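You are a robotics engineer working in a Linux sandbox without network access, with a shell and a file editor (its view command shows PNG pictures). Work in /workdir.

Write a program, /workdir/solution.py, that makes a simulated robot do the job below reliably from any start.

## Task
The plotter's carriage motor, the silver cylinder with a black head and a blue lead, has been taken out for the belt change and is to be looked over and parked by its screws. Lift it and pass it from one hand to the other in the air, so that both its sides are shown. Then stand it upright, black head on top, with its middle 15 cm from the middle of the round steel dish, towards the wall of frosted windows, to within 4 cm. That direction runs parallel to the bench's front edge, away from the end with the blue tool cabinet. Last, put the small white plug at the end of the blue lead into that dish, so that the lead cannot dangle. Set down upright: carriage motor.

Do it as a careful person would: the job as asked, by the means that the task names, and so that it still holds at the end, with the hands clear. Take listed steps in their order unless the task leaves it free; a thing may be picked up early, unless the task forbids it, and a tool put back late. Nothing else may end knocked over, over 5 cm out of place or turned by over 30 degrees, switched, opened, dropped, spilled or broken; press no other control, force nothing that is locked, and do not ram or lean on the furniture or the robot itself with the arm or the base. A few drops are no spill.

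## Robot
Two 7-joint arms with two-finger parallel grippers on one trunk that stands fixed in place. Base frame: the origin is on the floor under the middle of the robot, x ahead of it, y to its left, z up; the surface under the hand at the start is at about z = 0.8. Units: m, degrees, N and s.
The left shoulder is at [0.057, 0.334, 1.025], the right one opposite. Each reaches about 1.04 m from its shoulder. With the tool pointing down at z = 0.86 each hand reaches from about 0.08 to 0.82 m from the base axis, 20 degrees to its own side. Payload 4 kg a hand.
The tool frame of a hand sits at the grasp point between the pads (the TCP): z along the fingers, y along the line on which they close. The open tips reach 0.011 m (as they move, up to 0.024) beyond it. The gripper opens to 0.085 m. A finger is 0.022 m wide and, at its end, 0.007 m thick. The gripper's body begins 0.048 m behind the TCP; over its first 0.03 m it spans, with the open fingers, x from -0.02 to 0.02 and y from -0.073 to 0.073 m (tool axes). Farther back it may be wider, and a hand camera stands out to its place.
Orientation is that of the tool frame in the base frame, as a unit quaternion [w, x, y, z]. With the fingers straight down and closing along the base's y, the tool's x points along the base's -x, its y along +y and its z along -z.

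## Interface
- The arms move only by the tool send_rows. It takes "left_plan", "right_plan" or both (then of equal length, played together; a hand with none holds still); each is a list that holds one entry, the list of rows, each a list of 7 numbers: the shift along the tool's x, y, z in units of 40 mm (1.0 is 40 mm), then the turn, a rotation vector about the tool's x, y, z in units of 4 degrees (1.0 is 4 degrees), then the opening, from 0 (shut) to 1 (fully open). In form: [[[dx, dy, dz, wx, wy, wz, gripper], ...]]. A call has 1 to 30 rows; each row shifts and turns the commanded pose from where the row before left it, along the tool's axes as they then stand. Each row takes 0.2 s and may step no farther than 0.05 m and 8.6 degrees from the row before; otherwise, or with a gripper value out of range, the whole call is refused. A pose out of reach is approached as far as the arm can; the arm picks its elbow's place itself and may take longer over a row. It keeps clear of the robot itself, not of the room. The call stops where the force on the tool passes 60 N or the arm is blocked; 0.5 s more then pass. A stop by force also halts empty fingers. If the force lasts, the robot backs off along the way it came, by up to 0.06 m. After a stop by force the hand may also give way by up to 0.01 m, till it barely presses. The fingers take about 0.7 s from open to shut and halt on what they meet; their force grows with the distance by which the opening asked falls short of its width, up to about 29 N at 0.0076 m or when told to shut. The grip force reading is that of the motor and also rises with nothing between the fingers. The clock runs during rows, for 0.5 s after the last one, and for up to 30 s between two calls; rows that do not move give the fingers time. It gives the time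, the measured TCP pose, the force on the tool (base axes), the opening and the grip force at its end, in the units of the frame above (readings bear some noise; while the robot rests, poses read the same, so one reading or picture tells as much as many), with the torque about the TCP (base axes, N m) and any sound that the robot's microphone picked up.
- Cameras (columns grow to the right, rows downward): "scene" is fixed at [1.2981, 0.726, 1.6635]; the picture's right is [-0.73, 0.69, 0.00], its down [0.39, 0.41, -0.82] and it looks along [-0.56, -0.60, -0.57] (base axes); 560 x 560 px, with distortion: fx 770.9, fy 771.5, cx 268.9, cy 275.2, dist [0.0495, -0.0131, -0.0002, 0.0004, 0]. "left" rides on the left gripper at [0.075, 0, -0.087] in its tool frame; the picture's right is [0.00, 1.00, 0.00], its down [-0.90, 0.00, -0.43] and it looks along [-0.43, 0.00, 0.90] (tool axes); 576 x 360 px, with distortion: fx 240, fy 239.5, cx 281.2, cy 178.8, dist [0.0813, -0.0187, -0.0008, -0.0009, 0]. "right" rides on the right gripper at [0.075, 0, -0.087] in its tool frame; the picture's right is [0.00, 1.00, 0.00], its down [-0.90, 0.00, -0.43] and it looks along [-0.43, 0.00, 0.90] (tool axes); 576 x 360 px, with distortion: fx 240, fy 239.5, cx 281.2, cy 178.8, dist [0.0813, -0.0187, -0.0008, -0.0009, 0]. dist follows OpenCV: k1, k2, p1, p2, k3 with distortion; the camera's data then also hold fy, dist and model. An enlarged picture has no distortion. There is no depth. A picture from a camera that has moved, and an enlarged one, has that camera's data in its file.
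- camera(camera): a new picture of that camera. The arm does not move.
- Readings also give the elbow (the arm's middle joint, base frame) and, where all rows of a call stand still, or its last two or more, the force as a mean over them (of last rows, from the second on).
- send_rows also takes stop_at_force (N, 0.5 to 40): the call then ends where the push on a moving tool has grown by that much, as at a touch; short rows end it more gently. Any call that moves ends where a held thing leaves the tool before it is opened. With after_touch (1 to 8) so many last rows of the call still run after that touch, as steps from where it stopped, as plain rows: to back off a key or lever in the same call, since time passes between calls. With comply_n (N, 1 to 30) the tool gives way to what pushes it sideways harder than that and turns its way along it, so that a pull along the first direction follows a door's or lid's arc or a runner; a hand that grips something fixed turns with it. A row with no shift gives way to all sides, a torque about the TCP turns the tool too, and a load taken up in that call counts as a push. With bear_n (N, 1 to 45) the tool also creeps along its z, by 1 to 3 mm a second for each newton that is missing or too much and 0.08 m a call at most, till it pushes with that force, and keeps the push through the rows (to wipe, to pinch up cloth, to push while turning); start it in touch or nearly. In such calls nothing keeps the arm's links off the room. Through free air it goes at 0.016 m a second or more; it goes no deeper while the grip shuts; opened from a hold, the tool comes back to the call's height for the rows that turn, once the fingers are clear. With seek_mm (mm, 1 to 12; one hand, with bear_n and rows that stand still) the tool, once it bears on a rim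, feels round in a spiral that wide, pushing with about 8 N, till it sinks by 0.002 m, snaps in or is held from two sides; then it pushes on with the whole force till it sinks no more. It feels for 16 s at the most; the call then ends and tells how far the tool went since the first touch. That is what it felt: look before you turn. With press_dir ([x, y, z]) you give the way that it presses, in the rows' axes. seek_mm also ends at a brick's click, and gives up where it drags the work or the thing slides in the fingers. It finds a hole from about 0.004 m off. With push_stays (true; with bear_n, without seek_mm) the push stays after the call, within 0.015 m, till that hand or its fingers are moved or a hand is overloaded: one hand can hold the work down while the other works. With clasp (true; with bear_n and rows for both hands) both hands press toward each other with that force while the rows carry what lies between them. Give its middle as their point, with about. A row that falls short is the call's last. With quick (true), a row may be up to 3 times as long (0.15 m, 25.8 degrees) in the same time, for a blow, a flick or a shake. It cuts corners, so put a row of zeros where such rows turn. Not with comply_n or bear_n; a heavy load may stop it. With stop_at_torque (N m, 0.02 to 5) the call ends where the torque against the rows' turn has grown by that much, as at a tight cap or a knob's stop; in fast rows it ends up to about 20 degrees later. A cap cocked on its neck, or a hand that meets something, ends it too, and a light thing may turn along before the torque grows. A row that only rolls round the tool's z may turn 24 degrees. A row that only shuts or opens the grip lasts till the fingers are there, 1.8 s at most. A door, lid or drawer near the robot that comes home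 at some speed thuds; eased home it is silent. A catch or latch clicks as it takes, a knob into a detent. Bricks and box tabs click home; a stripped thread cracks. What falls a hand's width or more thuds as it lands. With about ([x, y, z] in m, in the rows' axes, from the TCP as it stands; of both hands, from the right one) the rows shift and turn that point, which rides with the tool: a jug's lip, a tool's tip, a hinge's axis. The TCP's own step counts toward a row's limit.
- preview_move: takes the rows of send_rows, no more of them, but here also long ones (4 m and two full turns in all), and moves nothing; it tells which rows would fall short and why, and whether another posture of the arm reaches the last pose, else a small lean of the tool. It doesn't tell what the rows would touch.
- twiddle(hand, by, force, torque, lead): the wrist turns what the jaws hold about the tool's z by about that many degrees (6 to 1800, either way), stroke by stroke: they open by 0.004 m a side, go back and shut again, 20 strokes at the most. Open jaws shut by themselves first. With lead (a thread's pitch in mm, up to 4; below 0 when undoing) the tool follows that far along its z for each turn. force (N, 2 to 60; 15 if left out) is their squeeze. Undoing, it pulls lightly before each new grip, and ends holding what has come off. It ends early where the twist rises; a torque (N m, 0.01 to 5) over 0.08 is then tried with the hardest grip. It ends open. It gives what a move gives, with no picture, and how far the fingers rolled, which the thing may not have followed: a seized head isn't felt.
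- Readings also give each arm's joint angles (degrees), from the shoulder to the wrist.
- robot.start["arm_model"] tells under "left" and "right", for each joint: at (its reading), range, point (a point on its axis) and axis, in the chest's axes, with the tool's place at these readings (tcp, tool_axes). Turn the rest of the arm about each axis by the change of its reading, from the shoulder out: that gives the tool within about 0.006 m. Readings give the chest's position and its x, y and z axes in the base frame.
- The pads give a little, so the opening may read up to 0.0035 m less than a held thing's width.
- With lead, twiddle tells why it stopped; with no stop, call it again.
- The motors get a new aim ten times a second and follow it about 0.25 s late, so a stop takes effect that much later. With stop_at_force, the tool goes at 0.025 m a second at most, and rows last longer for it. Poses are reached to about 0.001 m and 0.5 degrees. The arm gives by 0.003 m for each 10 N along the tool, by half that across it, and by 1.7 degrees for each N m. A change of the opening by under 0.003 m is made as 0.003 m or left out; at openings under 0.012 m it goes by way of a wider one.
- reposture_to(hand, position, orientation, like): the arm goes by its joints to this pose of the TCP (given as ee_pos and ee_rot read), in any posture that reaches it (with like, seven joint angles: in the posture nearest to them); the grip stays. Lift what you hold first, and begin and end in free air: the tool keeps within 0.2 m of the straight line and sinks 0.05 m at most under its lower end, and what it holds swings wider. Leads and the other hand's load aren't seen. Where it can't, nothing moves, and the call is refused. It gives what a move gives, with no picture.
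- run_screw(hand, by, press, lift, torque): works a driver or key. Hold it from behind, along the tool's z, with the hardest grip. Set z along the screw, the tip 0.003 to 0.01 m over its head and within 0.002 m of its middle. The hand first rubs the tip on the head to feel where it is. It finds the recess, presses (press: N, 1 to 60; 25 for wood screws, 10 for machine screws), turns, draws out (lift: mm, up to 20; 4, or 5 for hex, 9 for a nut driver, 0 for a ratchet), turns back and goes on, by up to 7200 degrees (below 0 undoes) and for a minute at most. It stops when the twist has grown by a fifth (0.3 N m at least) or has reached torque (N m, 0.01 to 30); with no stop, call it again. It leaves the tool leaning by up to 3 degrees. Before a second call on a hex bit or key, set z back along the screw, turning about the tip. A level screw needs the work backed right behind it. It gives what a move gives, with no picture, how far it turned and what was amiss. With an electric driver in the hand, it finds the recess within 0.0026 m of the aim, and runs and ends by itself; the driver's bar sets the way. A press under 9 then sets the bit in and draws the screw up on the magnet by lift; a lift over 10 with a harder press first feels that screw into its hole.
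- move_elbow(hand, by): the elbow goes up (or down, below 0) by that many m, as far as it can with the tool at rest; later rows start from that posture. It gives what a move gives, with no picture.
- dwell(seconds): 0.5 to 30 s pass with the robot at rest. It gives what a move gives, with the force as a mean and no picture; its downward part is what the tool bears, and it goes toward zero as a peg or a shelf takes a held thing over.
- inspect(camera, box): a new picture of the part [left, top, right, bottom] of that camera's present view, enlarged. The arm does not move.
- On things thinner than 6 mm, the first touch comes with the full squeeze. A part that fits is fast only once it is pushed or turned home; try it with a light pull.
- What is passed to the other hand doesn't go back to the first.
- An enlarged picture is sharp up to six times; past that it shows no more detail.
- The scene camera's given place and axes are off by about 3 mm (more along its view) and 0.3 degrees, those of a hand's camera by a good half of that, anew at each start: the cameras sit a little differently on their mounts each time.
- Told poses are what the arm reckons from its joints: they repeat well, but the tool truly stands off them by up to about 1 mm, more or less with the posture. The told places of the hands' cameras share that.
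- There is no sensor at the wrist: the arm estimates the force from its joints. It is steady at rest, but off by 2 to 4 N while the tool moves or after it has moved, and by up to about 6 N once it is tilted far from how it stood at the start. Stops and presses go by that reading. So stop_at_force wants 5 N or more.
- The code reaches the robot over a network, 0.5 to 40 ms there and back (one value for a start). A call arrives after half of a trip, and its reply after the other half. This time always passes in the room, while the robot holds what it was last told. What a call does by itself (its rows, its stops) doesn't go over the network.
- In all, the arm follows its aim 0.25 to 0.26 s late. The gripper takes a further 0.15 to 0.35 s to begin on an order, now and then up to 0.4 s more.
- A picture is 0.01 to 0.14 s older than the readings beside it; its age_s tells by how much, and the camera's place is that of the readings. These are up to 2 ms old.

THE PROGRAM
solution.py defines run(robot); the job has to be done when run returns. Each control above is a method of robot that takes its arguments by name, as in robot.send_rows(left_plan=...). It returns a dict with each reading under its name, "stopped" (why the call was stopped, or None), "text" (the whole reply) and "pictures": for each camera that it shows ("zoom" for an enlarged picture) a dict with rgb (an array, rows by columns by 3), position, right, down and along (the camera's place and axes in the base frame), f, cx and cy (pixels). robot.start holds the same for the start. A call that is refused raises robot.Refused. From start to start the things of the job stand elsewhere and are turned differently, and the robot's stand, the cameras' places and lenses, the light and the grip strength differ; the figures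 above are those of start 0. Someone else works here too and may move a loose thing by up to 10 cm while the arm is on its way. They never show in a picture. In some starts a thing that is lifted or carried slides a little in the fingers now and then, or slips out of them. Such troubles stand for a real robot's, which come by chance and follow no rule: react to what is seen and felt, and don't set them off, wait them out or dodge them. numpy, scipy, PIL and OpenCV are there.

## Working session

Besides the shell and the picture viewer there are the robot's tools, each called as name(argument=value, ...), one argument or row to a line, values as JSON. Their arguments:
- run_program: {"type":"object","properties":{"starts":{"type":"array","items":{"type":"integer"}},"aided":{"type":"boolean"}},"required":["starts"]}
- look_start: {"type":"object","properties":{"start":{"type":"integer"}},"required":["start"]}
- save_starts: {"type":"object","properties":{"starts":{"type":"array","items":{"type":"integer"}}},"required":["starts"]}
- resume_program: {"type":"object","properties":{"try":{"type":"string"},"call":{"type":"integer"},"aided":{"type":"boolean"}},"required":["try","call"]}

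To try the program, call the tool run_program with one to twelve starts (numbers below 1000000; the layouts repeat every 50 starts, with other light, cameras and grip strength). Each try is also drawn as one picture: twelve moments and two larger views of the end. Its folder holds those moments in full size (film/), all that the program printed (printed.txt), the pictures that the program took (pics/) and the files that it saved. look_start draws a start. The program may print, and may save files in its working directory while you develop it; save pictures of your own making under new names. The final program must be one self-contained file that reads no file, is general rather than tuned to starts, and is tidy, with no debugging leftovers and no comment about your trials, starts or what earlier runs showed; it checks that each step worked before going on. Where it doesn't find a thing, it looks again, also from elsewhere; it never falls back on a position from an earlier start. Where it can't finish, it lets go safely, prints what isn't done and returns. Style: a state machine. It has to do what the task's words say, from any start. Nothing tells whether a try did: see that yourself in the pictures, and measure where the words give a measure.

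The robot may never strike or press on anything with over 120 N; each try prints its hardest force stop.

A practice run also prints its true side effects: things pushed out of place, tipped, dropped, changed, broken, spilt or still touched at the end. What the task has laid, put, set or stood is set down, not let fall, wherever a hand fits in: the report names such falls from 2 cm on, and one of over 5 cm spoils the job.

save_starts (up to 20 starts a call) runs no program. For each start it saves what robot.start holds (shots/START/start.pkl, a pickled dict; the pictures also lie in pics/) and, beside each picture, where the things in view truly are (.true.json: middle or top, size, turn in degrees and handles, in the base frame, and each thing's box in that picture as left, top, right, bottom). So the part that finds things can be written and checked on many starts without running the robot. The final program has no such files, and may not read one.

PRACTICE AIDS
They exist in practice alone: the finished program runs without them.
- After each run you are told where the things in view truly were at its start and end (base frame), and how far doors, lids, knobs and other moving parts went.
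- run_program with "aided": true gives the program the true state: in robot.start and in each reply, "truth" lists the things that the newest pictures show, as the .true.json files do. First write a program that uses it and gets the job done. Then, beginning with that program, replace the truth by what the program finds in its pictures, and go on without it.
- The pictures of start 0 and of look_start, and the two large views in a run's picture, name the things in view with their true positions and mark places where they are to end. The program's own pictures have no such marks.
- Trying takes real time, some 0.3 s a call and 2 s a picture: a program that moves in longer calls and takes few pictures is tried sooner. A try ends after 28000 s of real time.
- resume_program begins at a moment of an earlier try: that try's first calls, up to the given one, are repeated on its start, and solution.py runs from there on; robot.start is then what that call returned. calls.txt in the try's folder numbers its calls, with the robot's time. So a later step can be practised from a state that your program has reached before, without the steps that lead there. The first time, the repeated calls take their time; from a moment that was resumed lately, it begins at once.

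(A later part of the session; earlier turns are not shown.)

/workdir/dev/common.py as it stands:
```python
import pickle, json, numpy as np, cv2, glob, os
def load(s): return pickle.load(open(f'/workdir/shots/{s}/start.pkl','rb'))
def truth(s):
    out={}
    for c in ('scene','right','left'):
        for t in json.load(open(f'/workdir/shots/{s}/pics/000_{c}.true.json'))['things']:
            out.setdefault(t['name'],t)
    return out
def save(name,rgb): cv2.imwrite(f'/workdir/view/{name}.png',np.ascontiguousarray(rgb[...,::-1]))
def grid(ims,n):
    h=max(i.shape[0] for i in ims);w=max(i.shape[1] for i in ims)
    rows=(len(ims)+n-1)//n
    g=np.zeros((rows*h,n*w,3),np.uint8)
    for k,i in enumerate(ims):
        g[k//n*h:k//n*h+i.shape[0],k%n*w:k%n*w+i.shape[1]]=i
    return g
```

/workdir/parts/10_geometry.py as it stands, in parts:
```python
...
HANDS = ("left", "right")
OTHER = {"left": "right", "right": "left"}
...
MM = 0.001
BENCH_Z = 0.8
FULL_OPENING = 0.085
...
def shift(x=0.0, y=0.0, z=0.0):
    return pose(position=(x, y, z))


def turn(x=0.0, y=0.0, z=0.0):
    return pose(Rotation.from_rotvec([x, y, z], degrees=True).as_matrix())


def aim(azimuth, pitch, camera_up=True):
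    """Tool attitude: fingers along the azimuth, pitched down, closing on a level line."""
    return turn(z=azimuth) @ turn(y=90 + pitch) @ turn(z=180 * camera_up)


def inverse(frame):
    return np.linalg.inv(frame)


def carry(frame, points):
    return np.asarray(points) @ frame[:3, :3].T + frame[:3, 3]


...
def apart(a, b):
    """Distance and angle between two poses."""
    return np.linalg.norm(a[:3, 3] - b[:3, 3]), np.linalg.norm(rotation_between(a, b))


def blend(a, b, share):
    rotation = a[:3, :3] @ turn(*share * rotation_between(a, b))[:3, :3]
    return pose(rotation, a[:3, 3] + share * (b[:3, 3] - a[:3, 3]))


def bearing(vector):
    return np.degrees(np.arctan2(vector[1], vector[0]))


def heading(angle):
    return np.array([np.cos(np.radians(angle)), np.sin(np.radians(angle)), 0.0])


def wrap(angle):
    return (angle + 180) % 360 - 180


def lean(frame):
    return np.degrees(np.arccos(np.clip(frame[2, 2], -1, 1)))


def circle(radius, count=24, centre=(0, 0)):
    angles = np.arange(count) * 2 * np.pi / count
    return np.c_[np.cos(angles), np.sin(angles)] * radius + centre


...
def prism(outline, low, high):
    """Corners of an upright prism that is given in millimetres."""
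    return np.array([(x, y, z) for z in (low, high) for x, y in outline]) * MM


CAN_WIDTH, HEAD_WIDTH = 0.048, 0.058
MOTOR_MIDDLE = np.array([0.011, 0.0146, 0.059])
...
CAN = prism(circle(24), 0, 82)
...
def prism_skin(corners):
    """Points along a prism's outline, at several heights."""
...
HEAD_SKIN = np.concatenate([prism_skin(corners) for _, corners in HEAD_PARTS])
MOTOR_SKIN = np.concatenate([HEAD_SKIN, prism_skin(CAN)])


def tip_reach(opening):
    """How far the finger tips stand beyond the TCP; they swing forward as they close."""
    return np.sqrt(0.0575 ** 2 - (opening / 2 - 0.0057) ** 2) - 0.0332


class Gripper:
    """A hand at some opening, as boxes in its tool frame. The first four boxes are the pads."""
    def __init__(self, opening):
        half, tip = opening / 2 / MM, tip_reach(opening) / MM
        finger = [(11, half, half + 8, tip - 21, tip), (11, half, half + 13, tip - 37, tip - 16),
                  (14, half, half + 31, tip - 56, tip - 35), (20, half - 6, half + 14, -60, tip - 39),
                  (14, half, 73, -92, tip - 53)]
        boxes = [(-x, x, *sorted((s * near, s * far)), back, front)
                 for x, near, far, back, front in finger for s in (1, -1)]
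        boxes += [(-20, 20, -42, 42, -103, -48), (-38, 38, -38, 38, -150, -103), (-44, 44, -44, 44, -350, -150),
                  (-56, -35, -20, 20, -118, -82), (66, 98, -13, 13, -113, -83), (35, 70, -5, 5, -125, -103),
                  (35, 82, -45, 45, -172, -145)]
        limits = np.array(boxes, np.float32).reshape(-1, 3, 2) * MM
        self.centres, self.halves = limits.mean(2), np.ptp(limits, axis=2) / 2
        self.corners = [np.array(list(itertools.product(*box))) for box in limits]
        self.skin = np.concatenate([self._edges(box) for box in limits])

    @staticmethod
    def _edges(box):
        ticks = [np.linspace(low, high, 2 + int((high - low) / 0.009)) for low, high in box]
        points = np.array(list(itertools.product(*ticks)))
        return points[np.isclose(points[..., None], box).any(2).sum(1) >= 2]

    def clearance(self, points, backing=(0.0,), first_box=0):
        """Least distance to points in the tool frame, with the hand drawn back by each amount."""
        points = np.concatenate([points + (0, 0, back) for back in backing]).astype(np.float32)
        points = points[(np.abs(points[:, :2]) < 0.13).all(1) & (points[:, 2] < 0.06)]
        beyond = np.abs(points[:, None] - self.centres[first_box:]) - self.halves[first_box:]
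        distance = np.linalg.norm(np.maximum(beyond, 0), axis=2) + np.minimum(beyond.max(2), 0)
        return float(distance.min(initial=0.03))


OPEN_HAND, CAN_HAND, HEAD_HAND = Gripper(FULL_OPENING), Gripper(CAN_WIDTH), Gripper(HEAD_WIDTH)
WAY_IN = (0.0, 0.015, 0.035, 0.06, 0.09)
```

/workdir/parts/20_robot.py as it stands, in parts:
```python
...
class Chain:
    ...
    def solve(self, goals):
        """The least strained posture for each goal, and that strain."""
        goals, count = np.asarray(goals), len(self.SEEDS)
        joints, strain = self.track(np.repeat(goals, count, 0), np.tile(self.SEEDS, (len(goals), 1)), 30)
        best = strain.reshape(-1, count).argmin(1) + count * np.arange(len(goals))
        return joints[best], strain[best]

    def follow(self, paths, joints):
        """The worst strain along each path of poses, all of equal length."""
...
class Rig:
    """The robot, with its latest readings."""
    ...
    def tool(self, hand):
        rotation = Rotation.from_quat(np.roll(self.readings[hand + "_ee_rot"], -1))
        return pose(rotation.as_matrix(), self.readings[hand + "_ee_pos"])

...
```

View /workdir/view/a.png

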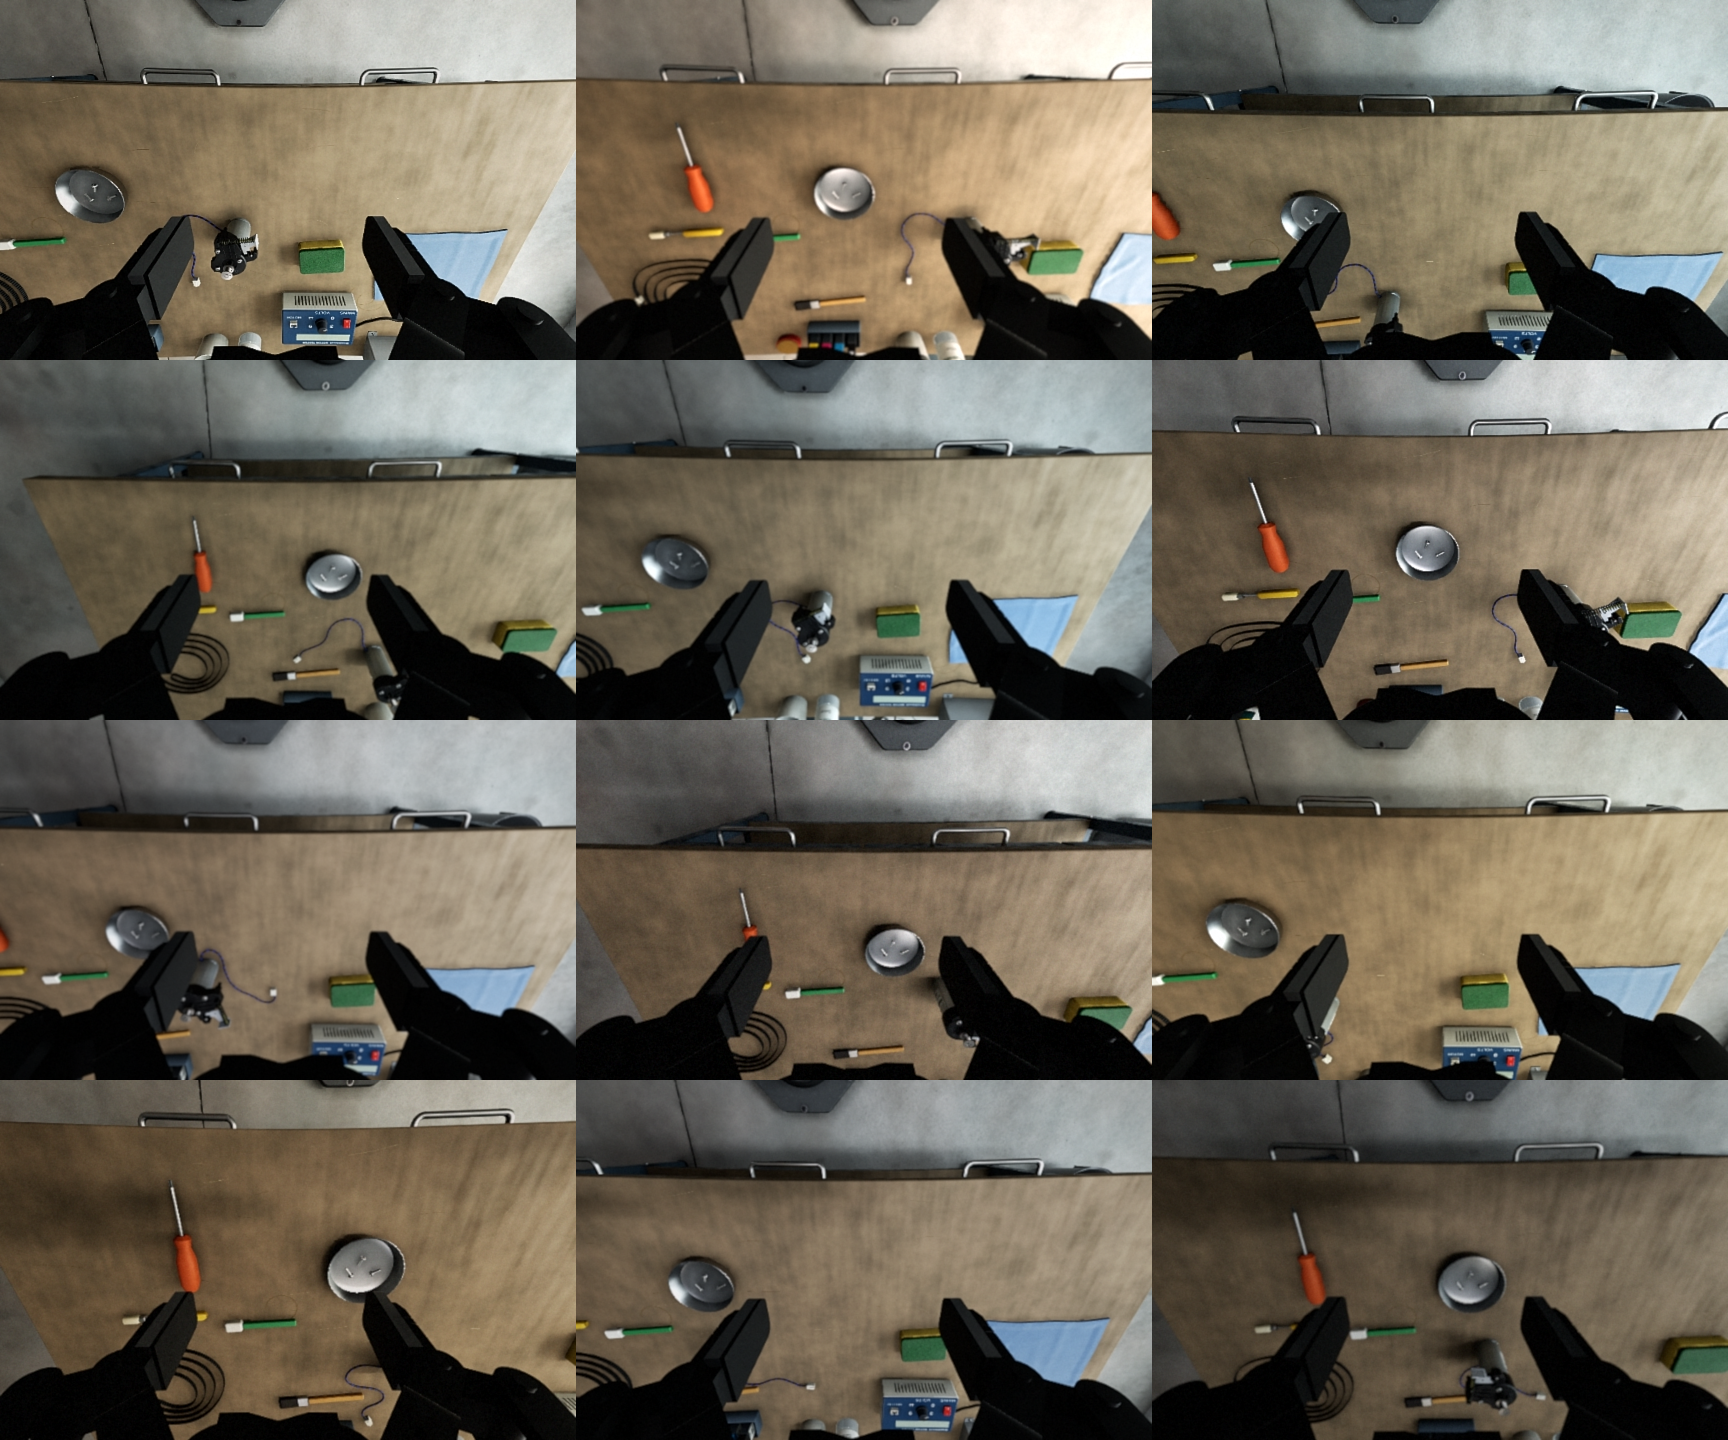

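```bash
cd /workdir && python - <<'E'
import sys;sys.path.insert(0,'dev')
from common import *
st=load(0);m=st['arm_model']['left'];print(m['range'])
T={}
for s in range(40):
    t=truth(s)
    b=t['service bench']['top']
    for k,v in t.items():
        if 'size' in v and 'centre' in v and k not in T and not any(w in k for w in('screw','motor','spring')) or k=='star screwdriver' and k not in T: T[k]=(np.round(np.array(v['centre'][:2])-b[:2],3).tolist(),v['size'],v['yaw'],v.get('tilt'),v['foot_top_z'])
for k,v in T.items(): print(k,v)
for s in range(40):
    t=truth(s);m=t.get('carriage motor');print(s,t['service bench']['top'][:2],m and (m['centre'][:2],m['yaw']),end='; ')
E
```

```text
[[-175.0, 175.0], [-126.0, 126.0], [-175.0, 175.0], [2.0, 145.0], [-175.0, 175.0], [-117.0, 117.0], [-175.0, 175.0]]
steel parts dish ([-0.14, -0.15], [0.112, 0.109, 0.027], -90.0, 0, [0.8, 0.827])
star screwdriver ([-0.186, -0.42], [0.027, 0.027, 0.168], -90.0, 90, [0.8, 0.827])
foam swab ([-0.025, -0.312], [0.125, 0.02, 0.014], -87.0, 1, [0.798, 0.815])
felt oiler ([-0.042, -0.475], [0.14, 0.014, 0.014], -87.0, 0, [0.8, 0.814])
0 [0.67, 0.02] ([0.737, 0.006], 117.0); 1 [0.72, 0.02] ([0.751, -0.034], -42.0); 2 [0.72, -0.03] ([0.651, 0.084], 96.0); 3 [0.77, 0.07] ([0.861, 0.057], 49.0); 4 [0.67, 0.02] ([0.62, 0.01], -88.0); 5 [0.72, 0.02] ([0.666, 0.134], 117.0); 6 [0.77, 0.02] ([0.812, -0.049], 167.0); 7 [0.72, 0.02] ([0.768, 0.019], -139.0); 8 [0.77, 0.07] ([0.853, 0.1], 70.0); 9 [0.72, -0.03] ([0.783, -0.129], 10.0); 10 [0.77, 0.02] ([0.734, -0.002], 13.0); 11 [0.72, 0.02] ([0.772, -0.091], 173.0); 12 [0.72, 0.02] ([0.758, -0.033], 122.0); 13 [0.72, -0.03] ([0.677, 0.002], -2.0); 14 [0.72, 0.02] ([0.793, -0.017], 75.0); 15 [0.67, 0.02] ([0.631, 0.028], -125.0); 16 [0.67, 0.02] ([0.659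, -0.023], 70.0); 17 [0.72, 0.07] ([0.794, -0.049], 173.0); 18 [0.72, 0.07] ([0.73, -0.031], -58.0); 19 [0.77, 0.02] ([0.836, 0.03], 129.0); 20 [0.67, 0.02] ([0.652, -0.079], -102.0); 21 [0.72, 0.07] ([0.729, -0.049], 175.0); 22 [0.72, 0.02] ([0.759, -0.023], 161.0); 23 [0.67, 0.02] ([0.583, 0.15], 108.0); 24 [0.67, 0.02] ([0.582, 0.145], 95.0); 25 [0.67, 0.07] ([0.772, 0.1], -18.0); 26 [0.72, 0.02] ([0.699, 0.03], 64.0); 27 [0.67, 0.07] ([0.729, -0.022], -90.0); 28 [0.72, -0.03] ([0.759, 0.001], 179.0); 29 [0.67, 0.02] ([0.728, -0.064], 65.0); 30 [0.77, 0.07] ([0.824, 0.018], 70.0); 31 [0.77, 0.02] ([0.847, -0.063], -130.0); 32 [0.77, 0.02] ([0.787, -0.006], 147.0); 33 [0.77, -0.03] ([0.8, -0.031], -163.0); 34 [0.72, 0.07] ([0.719, 0.038], -135.0); 35 [0.72, 0.07] ([0.819, 0.026], 93.0); 36 [0.72, 0.02] ([0.749, -0.007], -88.0); 37 [0.72, 0.02] ([0.792, -0.013], 107.0); 38 [0.77, 0.02] ([0.855, 0.016], 13.0); 39 [0.77, 0.02] ([0.864, 0.023], 85.0); 
```

```bash
cd /workdir && cat > dev/geo4.py <<'E'
import time
exec(open('parts/10_geometry.py').read())
STEEP=[(0.11,0.16),(0.07,0.12),(0.03,0.07),(0.005,0.03),(0,0)]
FLAT=[(0.11,0.18),(0.05,0.13),(0.005,0.08),(0,0.03),(0,0)]
def fine(w):
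    w=np.array(w);return np.concatenate([np.linspace(a,b,3,endpoint=False) for a,b in zip(w,w[1:])]+[w[-1:]])
def room(hold,way):
    P=carry(inverse(hold),MOTOR_SKIN)
    return min(min(OPEN_HAND.clearance(P+(-x,0,b)) for x,b in fine(way)),CAN_HAND.clearance(carry(inverse(hold),HEAD_SKIN)))
HG=[shift(z=0.097)@aim(62,p,f) for f in (0,1) for p in (78,90,102)]
for H in HG: print(round(1000*OPEN_HAND.clearance(carry(inverse(H),MOTOR_SKIN),WAY_IN)),round(1000*HEAD_HAND.clearance(carry(inverse(H),MOTOR_SKIN),first_box=4)),end=' | ')
print()
def pair(G,H):
    a=OPEN_HAND.clearance(carry(inverse(H)@G,CAN_HAND.skin),WAY_IN)
    b=OPEN_HAND.clearance(carry(inverse(G)@H,HEAD_HAND.skin),WAY_IN)
    return min(a,b)
print('      ',' '.join('%3d'%a for a in range(0,360,15)))
for st in [(44,12,13),(44,12,10),(40,15,7),(36,18,10),(32,21,6),(32,27,6),(30,35,7),(26,35,12)]:
    Gs=[shift(z=st[0]*MM)@aim(a+180,st[1])@shift(z=-st[2]*MM) for a in range(0,360,15)]
    print(st,'low',round(1000*carry(Gs[0],OPEN_HAND.skin)[:,2].min()),round(1000*carry(Gs[0],CAN_HAND.skin)[:,2].min()))
    print(' steep',' '.join('%3d'%round(1000*room(G,STEEP)) for G in Gs))
    print(' flat ',' '.join('%3d'%round(1000*room(G,FLAT)) for G in Gs))
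    print(' pair ',' '.join('%3d'%round(1000*max(pair(G,H) for H in HG)) for G in Gs))
E
time python dev/geo4.py
```

```text
10 6 | 12 8 | 10 4 | 10 6 | 12 8 | 10 4 | 
         0  15  30  45  60  75  90 105 120 135 150 165 180 195 210 225 240 255 270 285 300 315 330 345
(44, 12, 13) low 9 9
 steep   7   3   5  -2  -4  -4   5   5   0  -5  -3   5   9  13  13  13  13  13  13  13  13  13  13  13
 flat   13  11   7  -2  -4  -4   5   5   0  -5  -3   5  10  13  13  13  13  13  13  13  13  13  13  13
 pair   12  13  15  16  22  17  15  14  12   7   0   3  12  13  15  16  22  17  15  14  12   7   0   3
(44, 12, 10) low 8 8
 steep   5   3   5  -2  -4  -4   3   3   0  -5  -3   3   8  12  13  13  13  13  13  13  13  13  13  13
 flat   13  11   6  -2  -4  -4   3   3   0  -5  -3   3  10  13  13  13  13  13  13  13  13  13  13  13
 pair   12  13  14  14  20  16  14  14  12   4  -2   1  12  13  14  14  20  16  14  14  12   4  -2   1
(40, 15, 7) low 9 9
 steep   4   3   4   0  -3  -3   2   1   0  -3  -1   2  10  15  15  15  15  15  15  15  15  15  10  10
 flat   15  13   4   0  -3  -3   2   1   0  -3  -1   2  10  15  15  15  15  15  15  15  15  15  15  15
 pair   10  12  14  14  19  14  14  13  11   0 -11  -4  10  12  14  14  19  14  14  13  11   0 -11  -4
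(36, 18, 10) low 11 11
 steep   4   2   6   1  -1  -3   3   2   0  -2   1   4  12  17  17  17  17  17  17  17  17  16  11  10
 flat   16  13   6   1  -1  -3   3   2   0  -2   1   4  12  17  17  17  17  17  17  17  17  17  17  17
 pair    8  13  15  15  21  16  15  14  12   0 -12  -4   8  13  15  15  21  16  15  14  12   0 -12  -4
(32, 21, 6) low 11 11
 steep   3   1   5   2   0  -2  -3  -4  -2  -1   1   5  11  19  19  19  19  19  19  19  19  12  10   8
 flat   17  10   8   3   0  -2  -3  -4  -2  -1   2   6  11  19  19  19  19  19  19  19  19  19  19  18
 pair    2  12  15  17  19  17  16  13   6  -6  -9  -7   2  12  15  17  19  17  16  13   6  -6  -9  -7
(32, 27, 6) low 20 15
 steep  -2  -3  -1  -3  -5  -4  -5  -5  -3  -6  -2   2   9  14  14  14  14  14  14  14  14   6   5   0
 flat    9   4   4  -1  -5  -4  -5  -5  -3  -6  -2   2   9  14  14  14  14  14  14  14  14  14  14  11
 pair   -2   6   9  13  16  13  10   7   0  -9 -11  -9  -2   6   9  13  16  13  10   7   0  -9 -11  -9
(30, 35, 7) low 19 13
 steep  -7  -5 -10 -11 -10  -8 -10 -10  -9  -9  -6  -2   6   8   8   8   8   8   8   8   8   1   2  -4
 flat    1  -2  -5  -6  -9  -8 -10 -10  -9  -9  -6  -2   6   8   8   8   8   8   8   8   8   8   7   3
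 pair  -10  -4   1   6  10   7   3  -3  -8 -14 -16 -15 -10  -4   1   6  10   7   3  -3  -8 -14 -16 -15
(26, 35, 12) low 18 12
 steep  -5  -4  -7  -8  -7  -5  -7  -7  -5  -9  -4   2  10  12  12  12  12  12  12  12  12   4   3  -4
 flat    4   1  -2  -3  -7  -4  -7  -7  -5  -9  -4   2  10  12  12  12  12  12  12  12  12  12  11   7
 pair   -8  -2   4  10  13  11   6   0  -6 -13 -16 -14  -8  -2   4  10  13  11   6   0  -6 -13 -16 -14
real	0m7.583s
user	0m7.383s
sys	0m0.332s
```

```bash
cd /workdir && python - <<'E'
import re
p='parts/10_geometry.py';s=open(p).read()
s=s.replace('''def bearing(vector):''','''def subdivide(poses, parts):
    """The same path with each leg cut into parts."""
    return [blend(a, b, k / parts) for a, b in zip(poses, poses[1:]) for k in range(parts)] + [poses[-1]]


def bearing(vector):''')
s=s.replace('''def circle(radius''','''def yaw(frame):
    return bearing(frame[:2, 0])


def circle(radius''')
s=s.replace('''MOTOR_SKIN = np.concatenate([HEAD_SKIN, prism_skin(CAN)])
''','''MOTOR_SKIN = np.concatenate([HEAD_SKIN, prism_skin(CAN)])

DISH_RADIUS, DISH_HEIGHT, DISH_FLOOR = 0.055, 0.027, 0.003
DISH_SKIN = np.concatenate([np.c_[circle(radius, 48), np.full(48, height)]
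                            for radius, height in ((DISH_RADIUS, DISH_HEIGHT), (0.048, 0.014))])
PLUG_WIDTH = 0.012
PLUG = prism([(-9, -6), (9, -6), (9, 6), (-9, 6)], -6, 6)
''')
s=s.replace('''        self.skin = np.concatenate([self._edges(box) for box in limits])

    @staticmethod
    def _edges(box):
        ticks = [np.linspace(low, high, 2 + int((high - low) / 0.009)) for low, high in box]
        points = np.array(list(itertools.product(*ticks)))
        return points[np.isclose(points[..., None], box).any(2).sum(1) >= 2]
''','''        self.skin = np.concatenate([self._faces(box) for box in limits])

    @staticmethod
    def _faces(box):
        ticks = [np.linspace(low, high, 2 + int((high - low) / 0.012)) for low, high in box]
        points = np.array(list(itertools.product(*ticks)))
        return points[np.isclose(points[..., None], box).any((1, 2))]
''')
s=s.replace('''OPEN_HAND, CAN_HAND, HEAD_HAND = Gripper(FULL_OPENING), Gripper(CAN_WIDTH), Gripper(HEAD_WIDTH)
WAY_IN = (0.0, 0.015, 0.035, 0.06, 0.09)
''','''PLUG_OPENING = 0.034
OPEN_HAND, CAN_HAND, HEAD_HAND = Gripper(FULL_OPENING), Gripper(CAN_WIDTH), Gripper(HEAD_WIDTH)
PLUG_HAND = Gripper(PLUG_OPENING)
''')
s=s.replace('''    def clearance(self, points, backing=(0.0,), first_box=0):
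        """Least distance to points in the tool frame, with the hand drawn back by each amount."""
        points = np.concatenate([points + (0, 0, back) for back in backing]).astype(np.float32)
''','''    def clearance(self, tools, points, first_box=0):
        """Least distance between the points and the hand at any of these poses, up to 3 cm."""
        points = np.concatenate([carry(inverse(tool), points) for tool in tools]).astype(np.float32)
''')
open(p,'w').write(s)
E
cat > parts/40_planning.py <<'E'

# ------------------------------------------------------------------------------------- planning

Grip = namedtuple("Grip", "hold way shape width room")
Grip.__doc__ = "A tool pose on a thing, the offsets that lead in to it, and the room left to the thing."
Pick = namedtuple("Pick", "cost hand grip joints")
Meeting = namedtuple("Meeting", "cost motor grip joints")
Stand = namedtuple("Stand", "cost motor")

STRAIGHT_WAY = [shift(z=-back) for back in (0.10, 0.07, 0.045, 0.02, 0.0)]
FLAT_WAY = [shift(up, 0, -back) for up, back in ((0.11, 0.18), (0.05, 0.13), (0.005, 0.08), (0, 0.04), (0, 0))]
STEEP_WAY = [shift(up, 0, -back) for up, back in ((0.11, 0.16), (0.06, 0.11), (0.03, 0.07), (0.008, 0.035), (0, 0))]
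CAN_STYLES = ((0.044, 12, 0.012), (0.036, 18, 0.008), (0.032, 27, 0.006))
HEAD_AZIMUTH = 62
CARRY_HEIGHT = 0.10
RESTING_PLUG = 0.188 * heading(228)


def crowding(room):
    """The cost of passing something with this much room."""
    return np.inf if room < 0.004 else 2 * max(0.0, 1 - room / 0.012) ** 2


def motor_grip(hold, way, shape, width):
    room = min(OPEN_HAND.clearance([hold @ step for step in subdivide(way, 2)], MOTOR_SKIN),
               shape.clearance([hold], HEAD_SKIN) if shape is CAN_HAND else 1.0)
    return Grip(hold, way, shape, width, room)


def can_grips():
    """Grips on the can from the side, with the camera towards the head."""
    grips = [motor_grip(shift(z=height) @ aim(azimuth, pitch) @ shift(z=-depth), way, CAN_HAND, CAN_WIDTH)
             for height, pitch, depth in CAN_STYLES for azimuth in range(0, 360, 10)
             for way in (STEEP_WAY, FLAT_WAY)]
    return [grip for grip in grips if np.isfinite(crowding(grip.room))]


def head_grips():
    """Grips on the head from above, across the two sides that its bracket leaves free."""
    return [motor_grip(shift(z=0.097) @ aim(HEAD_AZIMUTH, pitch, camera_up), STRAIGHT_WAY, HEAD_HAND, HEAD_WIDTH)
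            for camera_up in (False, True) for pitch in (90, 78, 102)]


def room_between(giving, taking):
    """The room between the hands while one comes in to the head and the other leaves the can."""
    return min(OPEN_HAND.clearance([taking @ step for step in STRAIGHT_WAY], carry(giving, CAN_HAND.skin)),
               OPEN_HAND.clearance([giving @ step for step in STRAIGHT_WAY], carry(taking, HEAD_HAND.skin)))


def standing_at(spot, turned):
    """The upright pose that has the spot midway between the motor's shaft and its middle."""
    return shift(spot[0], spot[1], BENCH_Z) @ turn(z=turned) @ shift(*-MOTOR_MIDDLE[:2] / 2)


def raised(frame, height=CARRY_HEIGHT):
    return shift(z=height) @ frame


def cheapest(options):
    return min((option for option in options if option and np.isfinite(option.cost)),
               key=lambda option: option.cost, default=None)


class Planner:
    """Chooses hands, grips and places, by reach and by the room they leave."""

    def __init__(self, chains):
        self.chains, self.can_grips, self.head_grips = chains, can_grips(), head_grips()

    def picks(self, hands, grips, thing, bench, shape=OPEN_HAND):
        """The ways to take hold of a thing at this pose and lift it, cheapest first."""
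        paths = [[thing @ grip.hold @ step for step in grip.way] for grip in grips]
        options = []
        for hand in hands:
            chain = self.chains[hand]
            joints, strain = chain.solve([path[-1] for path in paths])
            trips = [[raised(path[-1], 0.06), *path[::-1]] for path in paths]
            strain = np.maximum(strain, chain.follow(trips, joints))
            for grip, path, posture, cost in zip(grips, paths, joints, strain):
                if np.isfinite(cost):
                    cost += crowding(grip.room) + bench.hindrance(shape, subdivide(path, 2))
                    options.append(Pick(cost + self.awkwardness(hand, path[-1]), hand, grip, posture))
        return sorted((option for option in options if np.isfinite(option.cost)), key=lambda option: option.cost)

    def awkwardness(self, hand, tool):
        """A mild cost for fingers that do not point away from the shoulder."""
        outward = heading(bearing(tool[:3, 3] - self.chains[hand].shoulder))
        return 0.6 * (np.linalg.norm(tool[:2, 2]) - tool[:3, 2] @ outward)

    def stand(self, hand, grip, hold, tool, joints, spot, bench, liking):
        """The best way to stand the held motor at the spot. liking gives the cost of each yaw."""
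        motors = [standing_at(spot, turned) for turned in range(0, 360, 15)]
        paths = [[*subdivide([tool, raised(motor @ hold, 0.06)], 4)[1:], motor @ hold, motor @ hold @ grip.way[-3]]
                 for motor in motors]
        strains = self.chains[hand].follow(paths, np.tile(joints, (len(paths), 1)))
        return cheapest(Stand(strain + liking(yaw(motor)) + bench.hindrance(OPEN_HAND, path[-2:]), motor)
                        for motor, path, strain in zip(motors, paths, strains) if np.isfinite(strain))

    def meeting(self, giver, hold, tool, joints, spot, bench, liking):
        """The best place to pass the motor on, given that the taker has to stand it at the spot."""
        taker = OTHER[giver]
        towards = heading(bearing(self.chains[taker].shoulder[:2] - spot) + 90)
        places = [(tilt, raised(shift(spot[0] + ahead, spot[1] + 0.03, BENCH_Z)) @ turn(*tilt * towards) @ turn(z=turned))
                  for ahead, tilt in ((0.05, 0), (0, 0), (0.03, 12), (0, 22)) for turned in range(0, 360, 15)]
        places = [(tilt, motor) for tilt, motor in places if apart(tool, motor @ hold)[1] < 130]
        paths = [subdivide([tool, motor @ hold], 3)[1:] + [motor @ hold @ STRAIGHT_WAY[0]] for _, motor in places]
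        strains = self.chains[giver].follow(paths, np.tile(joints, (len(paths), 1)))
        grips = [(crowding(room_between(hold, grip.hold)) + crowding(grip.room), grip) for grip in self.head_grips]
        offers = [(strain + tilt / 60 + apart(tool, motor @ hold)[1] / 200 + self.awkwardness(giver, motor @ hold) + cost,
                   motor, grip)
                  for (tilt, motor), strain in zip(places, strains) for cost, grip in grips if np.isfinite(strain + cost)]
        if not offers:
            return None
        joints, strains = self.chains[taker].solve([motor @ grip.hold @ grip.way[0] for _, motor, grip in offers])
        options = sorted((Meeting(cost + strain, motor, grip, posture)
                          for (cost, motor, grip), posture, strain in zip(offers, joints, strains)),
                         key=lambda option: option.cost)
        finished = []
        for grip in self.head_grips:
            for option in [option for option in options if option.grip is grip and np.isfinite(option.cost)][:2]:
                stand = self.stand(taker, grip, grip.hold, option.motor @ grip.hold, option.joints, spot, bench, liking)
                finished.append(stand and option._replace(cost=option.cost + stand.cost))
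        return cheapest(finished)

    def pick_to_pass(self, motor, spot, bench, liking):
        """The best pick from which the motor can be passed on, with that meeting."""
        plans = []
        for hand in HANDS:
            picks = [pick._replace(cost=pick.cost + self.partner_cost(pick.grip))
                     for pick in self.picks([hand], self.can_grips, motor, bench)[:24]]
            for pick in sorted(picks, key=lambda pick: pick.cost)[:3]:
                hold = pick.grip.hold
                meeting = np.isfinite(pick.cost) and self.meeting(hand, hold, raised(motor @ hold), pick.joints, spot, bench, liking)
                if meeting:
                    plans.append(pick._replace(cost=pick.cost + meeting.cost))
                    break
        return cheapest(plans)

    def partner_cost(self, grip):
        return min(crowding(room_between(grip.hold, other.hold)) for other in self.head_grips)
E
cat > dev/plan_test.py <<'E'
import sys,time;sys.path.insert(0,'dev')
from common import *
for f in ('10_geometry','20_robot','40_planning'): exec(open(f'parts/{f}.py').read())
class R: pass
CL=[((.015,.28),(.065,.095,.032)),((.195,.28),(.12,.17,.06)),((.175,-.19),(.025,.125,.014)),((-.025,-.312),(.02,.125,.015)),((.315,.11),(.06,.06,.18)),((.29,0.02),(.08,.08,.06)),((.28,-.17),(.08,.11,.05))]
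class TB:
    def __init__(s,b,dish): s.b=b;s.dish=dish
    def hindrance(s,shape,tools):
        P=np.concatenate([carry(T,shape.skin) for T in tools]);H=np.zeros(len(P))
        for c,z in CL:
            m=(np.abs(P[:,:2]-s.b[:2]-c)<np.array(z[:2])/2+0.012).all(1);H[m]=np.maximum(H[m],z[2]*1.5+0.005)
        room=min((P[:,2]-0.8-H).min(),shape.clearance(tools,DISH_SKIN+[*s.dish,0.8]))
        return crowding(room)
if __name__=='__main__':
  t0=time.time()
  for s in range(int(sys.argv[1]),int(sys.argv[2])):
    r=R();r.start=load(s);rig=Rig(r)
    if s==int(sys.argv[1]): pl=Planner(rig.chains);print(len(pl.can_grips),time.time()-t0)
    pl.chains=rig.chains
    t=truth(s);m=t['carriage motor'];M=shift(*m['centre'])@turn(z=m['yaw'])@shift(*-MOTOR_MIDDLE)
    dish=np.array(t['steel parts dish']['centre'][:2]);B=TB(np.array(t['service bench']['top']),dish);spot=dish+(0,0.15)
    lk=lambda y:(wrap(y-90)/70)**2
    t0=time.time();p=pl.pick_to_pass(M,spot,B,lk);dt=time.time()-t0
    if p is None: print(s,'NONE',m['centre'][:2],m['yaw'],[ (q.hand,round(q.cost,2),round(bearing(-q.grip.hold[:3,2]))) for q in pl.picks(HANDS,pl.can_grips,M,B)[:2]]);continue
    h=p.grip.hold;me=pl.meeting(p.hand,h,raised(M@h),p.joints,spot,B,lk);o=OTHER[p.hand]
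    st=pl.stand(o,me.grip,me.grip.hold,me.motor@me.grip.hold,me.joints,spot,B,lk)
    print(s,p.hand[0],'c%.2f'%p.cost,'al%d p%d az%d room%d'%(bearing(-h[:3,2])%360,round(lean(h)-90),bearing((M@h)[:3,2]),p.grip.room*1000),'| y0 %d y1 %d tilt%d y2 %d'%(m['yaw'],yaw(me.motor),lean(me.motor),yaw(st.motor)),'lean%d'%(180-lean(me.grip.hold)),'mc%.2f sc%.2f'%(me.cost,st.cost),'%.1fs'%dt)
E
(python dev/plan_test.py 0 20 > /tmp/a.txt 2>&1 &) ; python dev/plan_test.py 20 40 > /tmp/b.txt 2>&1; sleep 5; cat /tmp/a.txt /tmp/b.txt
```

```text
131 1.2819855213165283
0 l c0.76 al19 p18 az-43 room10 | y0 117 y1 90 tilt12 y2 89 lean0 mc0.52 sc0.00 3.1s
1 r c0.45 al220 p27 az-2 room14 | y0 -42 y1 -29 tilt12 y2 89 lean12 mc0.40 sc0.00 3.9s
2 l c0.70 al19 p18 az-64 room10 | y0 96 y1 90 tilt12 y2 89 lean0 mc0.37 sc0.00 2.7s
3 r c0.75 al190 p18 az59 room14 | y0 49 y1 45 tilt0 y2 89 lean12 mc0.11 sc0.00 2.7s
4 r c0.67 al270 p27 az1 room14 | y0 -88 y1 -90 tilt12 y2 105 lean12 mc0.56 sc0.05 3.9s
5 l c0.75 al19 p18 az-43 room10 | y0 117 y1 90 tilt12 y2 89 lean0 mc0.47 sc0.00 2.4s
6 l c1.45 al10 p18 az-3 room15 | y0 167 y1 106 tilt21 y2 59 lean11 mc1.08 sc0.23 3.2s
7 l c0.53 al290 p18 az-29 room17 | y0 -139 y1 180 tilt0 y2 89 lean12 mc0.39 sc0.00 3.6s
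8 r c1.49 al180 p12 az70 room10 | y0 70 y1 59 tilt0 y2 89 lean12 mc0.31 sc0.00 2.0s
9 r c0.43 al220 p27 az50 room14 | y0 10 y1 29 tilt0 y2 89 lean12 mc0.25 sc0.00 3.0s
10 r c1.39 al180 p18 az13 room11 | y0 13 y1 59 tilt0 y2 89 lean12 mc0.69 sc0.00 2.4s
11 r c1.69 al19 p27 az12 room7 | y0 173 y1 -149 tilt0 y2 119 lean11 mc1.08 sc0.38 3.0s
12 l c0.74 al19 p18 az-38 room10 | y0 122 y1 90 tilt12 y2 89 lean0 mc0.50 sc0.00 2.7s
13 r c0.38 al220 p27 az37 room14 | y0 -2 y1 29 tilt0 y2 89 lean12 mc0.31 sc0.00 3.5s
14 r c1.29 al180 p12 az75 room10 | y0 75 y1 59 tilt0 y2 89 lean12 mc0.25 sc0.00 2.8s
15 l c0.40 al250 p27 az-55 room14 | y0 -125 y1 -135 tilt0 y2 89 lean12 mc0.32 sc0.00 3.4s
16 r c0.69 al190 p18 az80 room14 | y0 70 y1 59 tilt0 y2 89 lean12 mc0.19 sc0.00 3.0s
17 r c0.79 al19 p18 az12 room10 | y0 173 y1 165 tilt0 y2 89 lean0 mc0.24 sc0.00 3.0s
18 l c0.61 al220 p27 az-18 room14 | y0 -58 y1 -104 tilt12 y2 89 lean12 mc0.60 sc0.00 3.5s
19 l c0.82 al19 p18 az-31 room10 | y0 129 y1 105 tilt12 y2 89 lean0 mc0.49 sc0.04 2.7s
131 1.403564214706421
20 l c0.55 al220 p27 az-62 room14 | y0 -102 y1 -119 tilt12 y2 89 lean12 mc0.49 sc0.00 4.1s
21 l c0.70 al300 p18 az-65 room17 | y0 175 y1 180 tilt0 y2 89 lean12 mc0.28 sc0.00 3.0s
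22 r c0.61 al19 p18 az0 room10 | y0 161 y1 165 tilt0 y2 89 lean0 mc0.33 sc0.00 3.5s
23 l c0.78 al10 p18 az-62 room15 | y0 108 y1 90 tilt12 y2 89 lean11 mc0.53 sc0.00 2.6s
24 l c0.75 al19 p18 az-65 room10 | y0 95 y1 90 tilt12 y2 89 lean0 mc0.43 sc0.00 2.9s
25 r c0.33 al230 p27 az32 room14 | y0 -18 y1 15 tilt0 y2 89 lean12 mc0.27 sc0.00 3.7s
26 r c0.62 al190 p18 az74 room14 | y0 64 y1 59 tilt0 y2 89 lean12 mc0.15 sc0.00 2.6s
27 l c0.55 al240 p27 az-30 room14 | y0 -90 y1 -135 tilt0 y2 89 lean12 mc0.55 sc0.00 3.9s
28 r c0.67 al19 p18 az18 room10 | y0 179 y1 165 tilt12 y2 89 lean0 mc0.47 sc0.00 3.3s
29 r c0.76 al190 p18 az75 room14 | y0 65 y1 59 tilt0 y2 89 lean12 mc0.16 sc0.00 3.0s
30 r c1.68 al180 p18 az70 room11 | y0 70 y1 59 tilt0 y2 89 lean12 mc0.53 sc0.00 2.3s
31 l c0.74 al270 p27 az-40 room14 | y0 -130 y1 -150 tilt11 y2 89 lean12 mc0.45 sc0.00 3.5s
32 r c0.96 al19 p18 az-13 room10 | y0 147 y1 165 tilt12 y2 89 lean0 mc0.44 sc0.00 3.0s
33 l c0.55 al300 p18 az-43 room17 | y0 -163 y1 180 tilt0 y2 89 lean12 mc0.23 sc0.00 3.4s
34 l c0.52 al270 p27 az-45 room14 | y0 -135 y1 -165 tilt0 y2 89 lean12 mc0.45 sc0.00 3.5s
35 l c1.15 al19 p18 az-67 room10 | y0 93 y1 90 tilt12 y2 89 lean0 mc0.41 sc0.00 2.5s
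36 l c0.55 al240 p27 az-28 room14 | y0 -88 y1 -119 tilt12 y2 89 lean12 mc0.55 sc0.00 3.8s
37 l c0.86 al19 p18 az-53 room10 | y0 107 y1 90 tilt12 y2 89 lean0 mc0.43 sc0.00 2.5s
38 r c0.55 al190 p18 az23 room14 | y0 13 y1 45 tilt0 y2 89 lean12 mc0.29 sc0.00 3.1s
39 r c1.68 al110 p12 az15 room4 | y0 85 y1 74 tilt12 y2 89 lean0 mc0.36 sc0.00 2.2s
```

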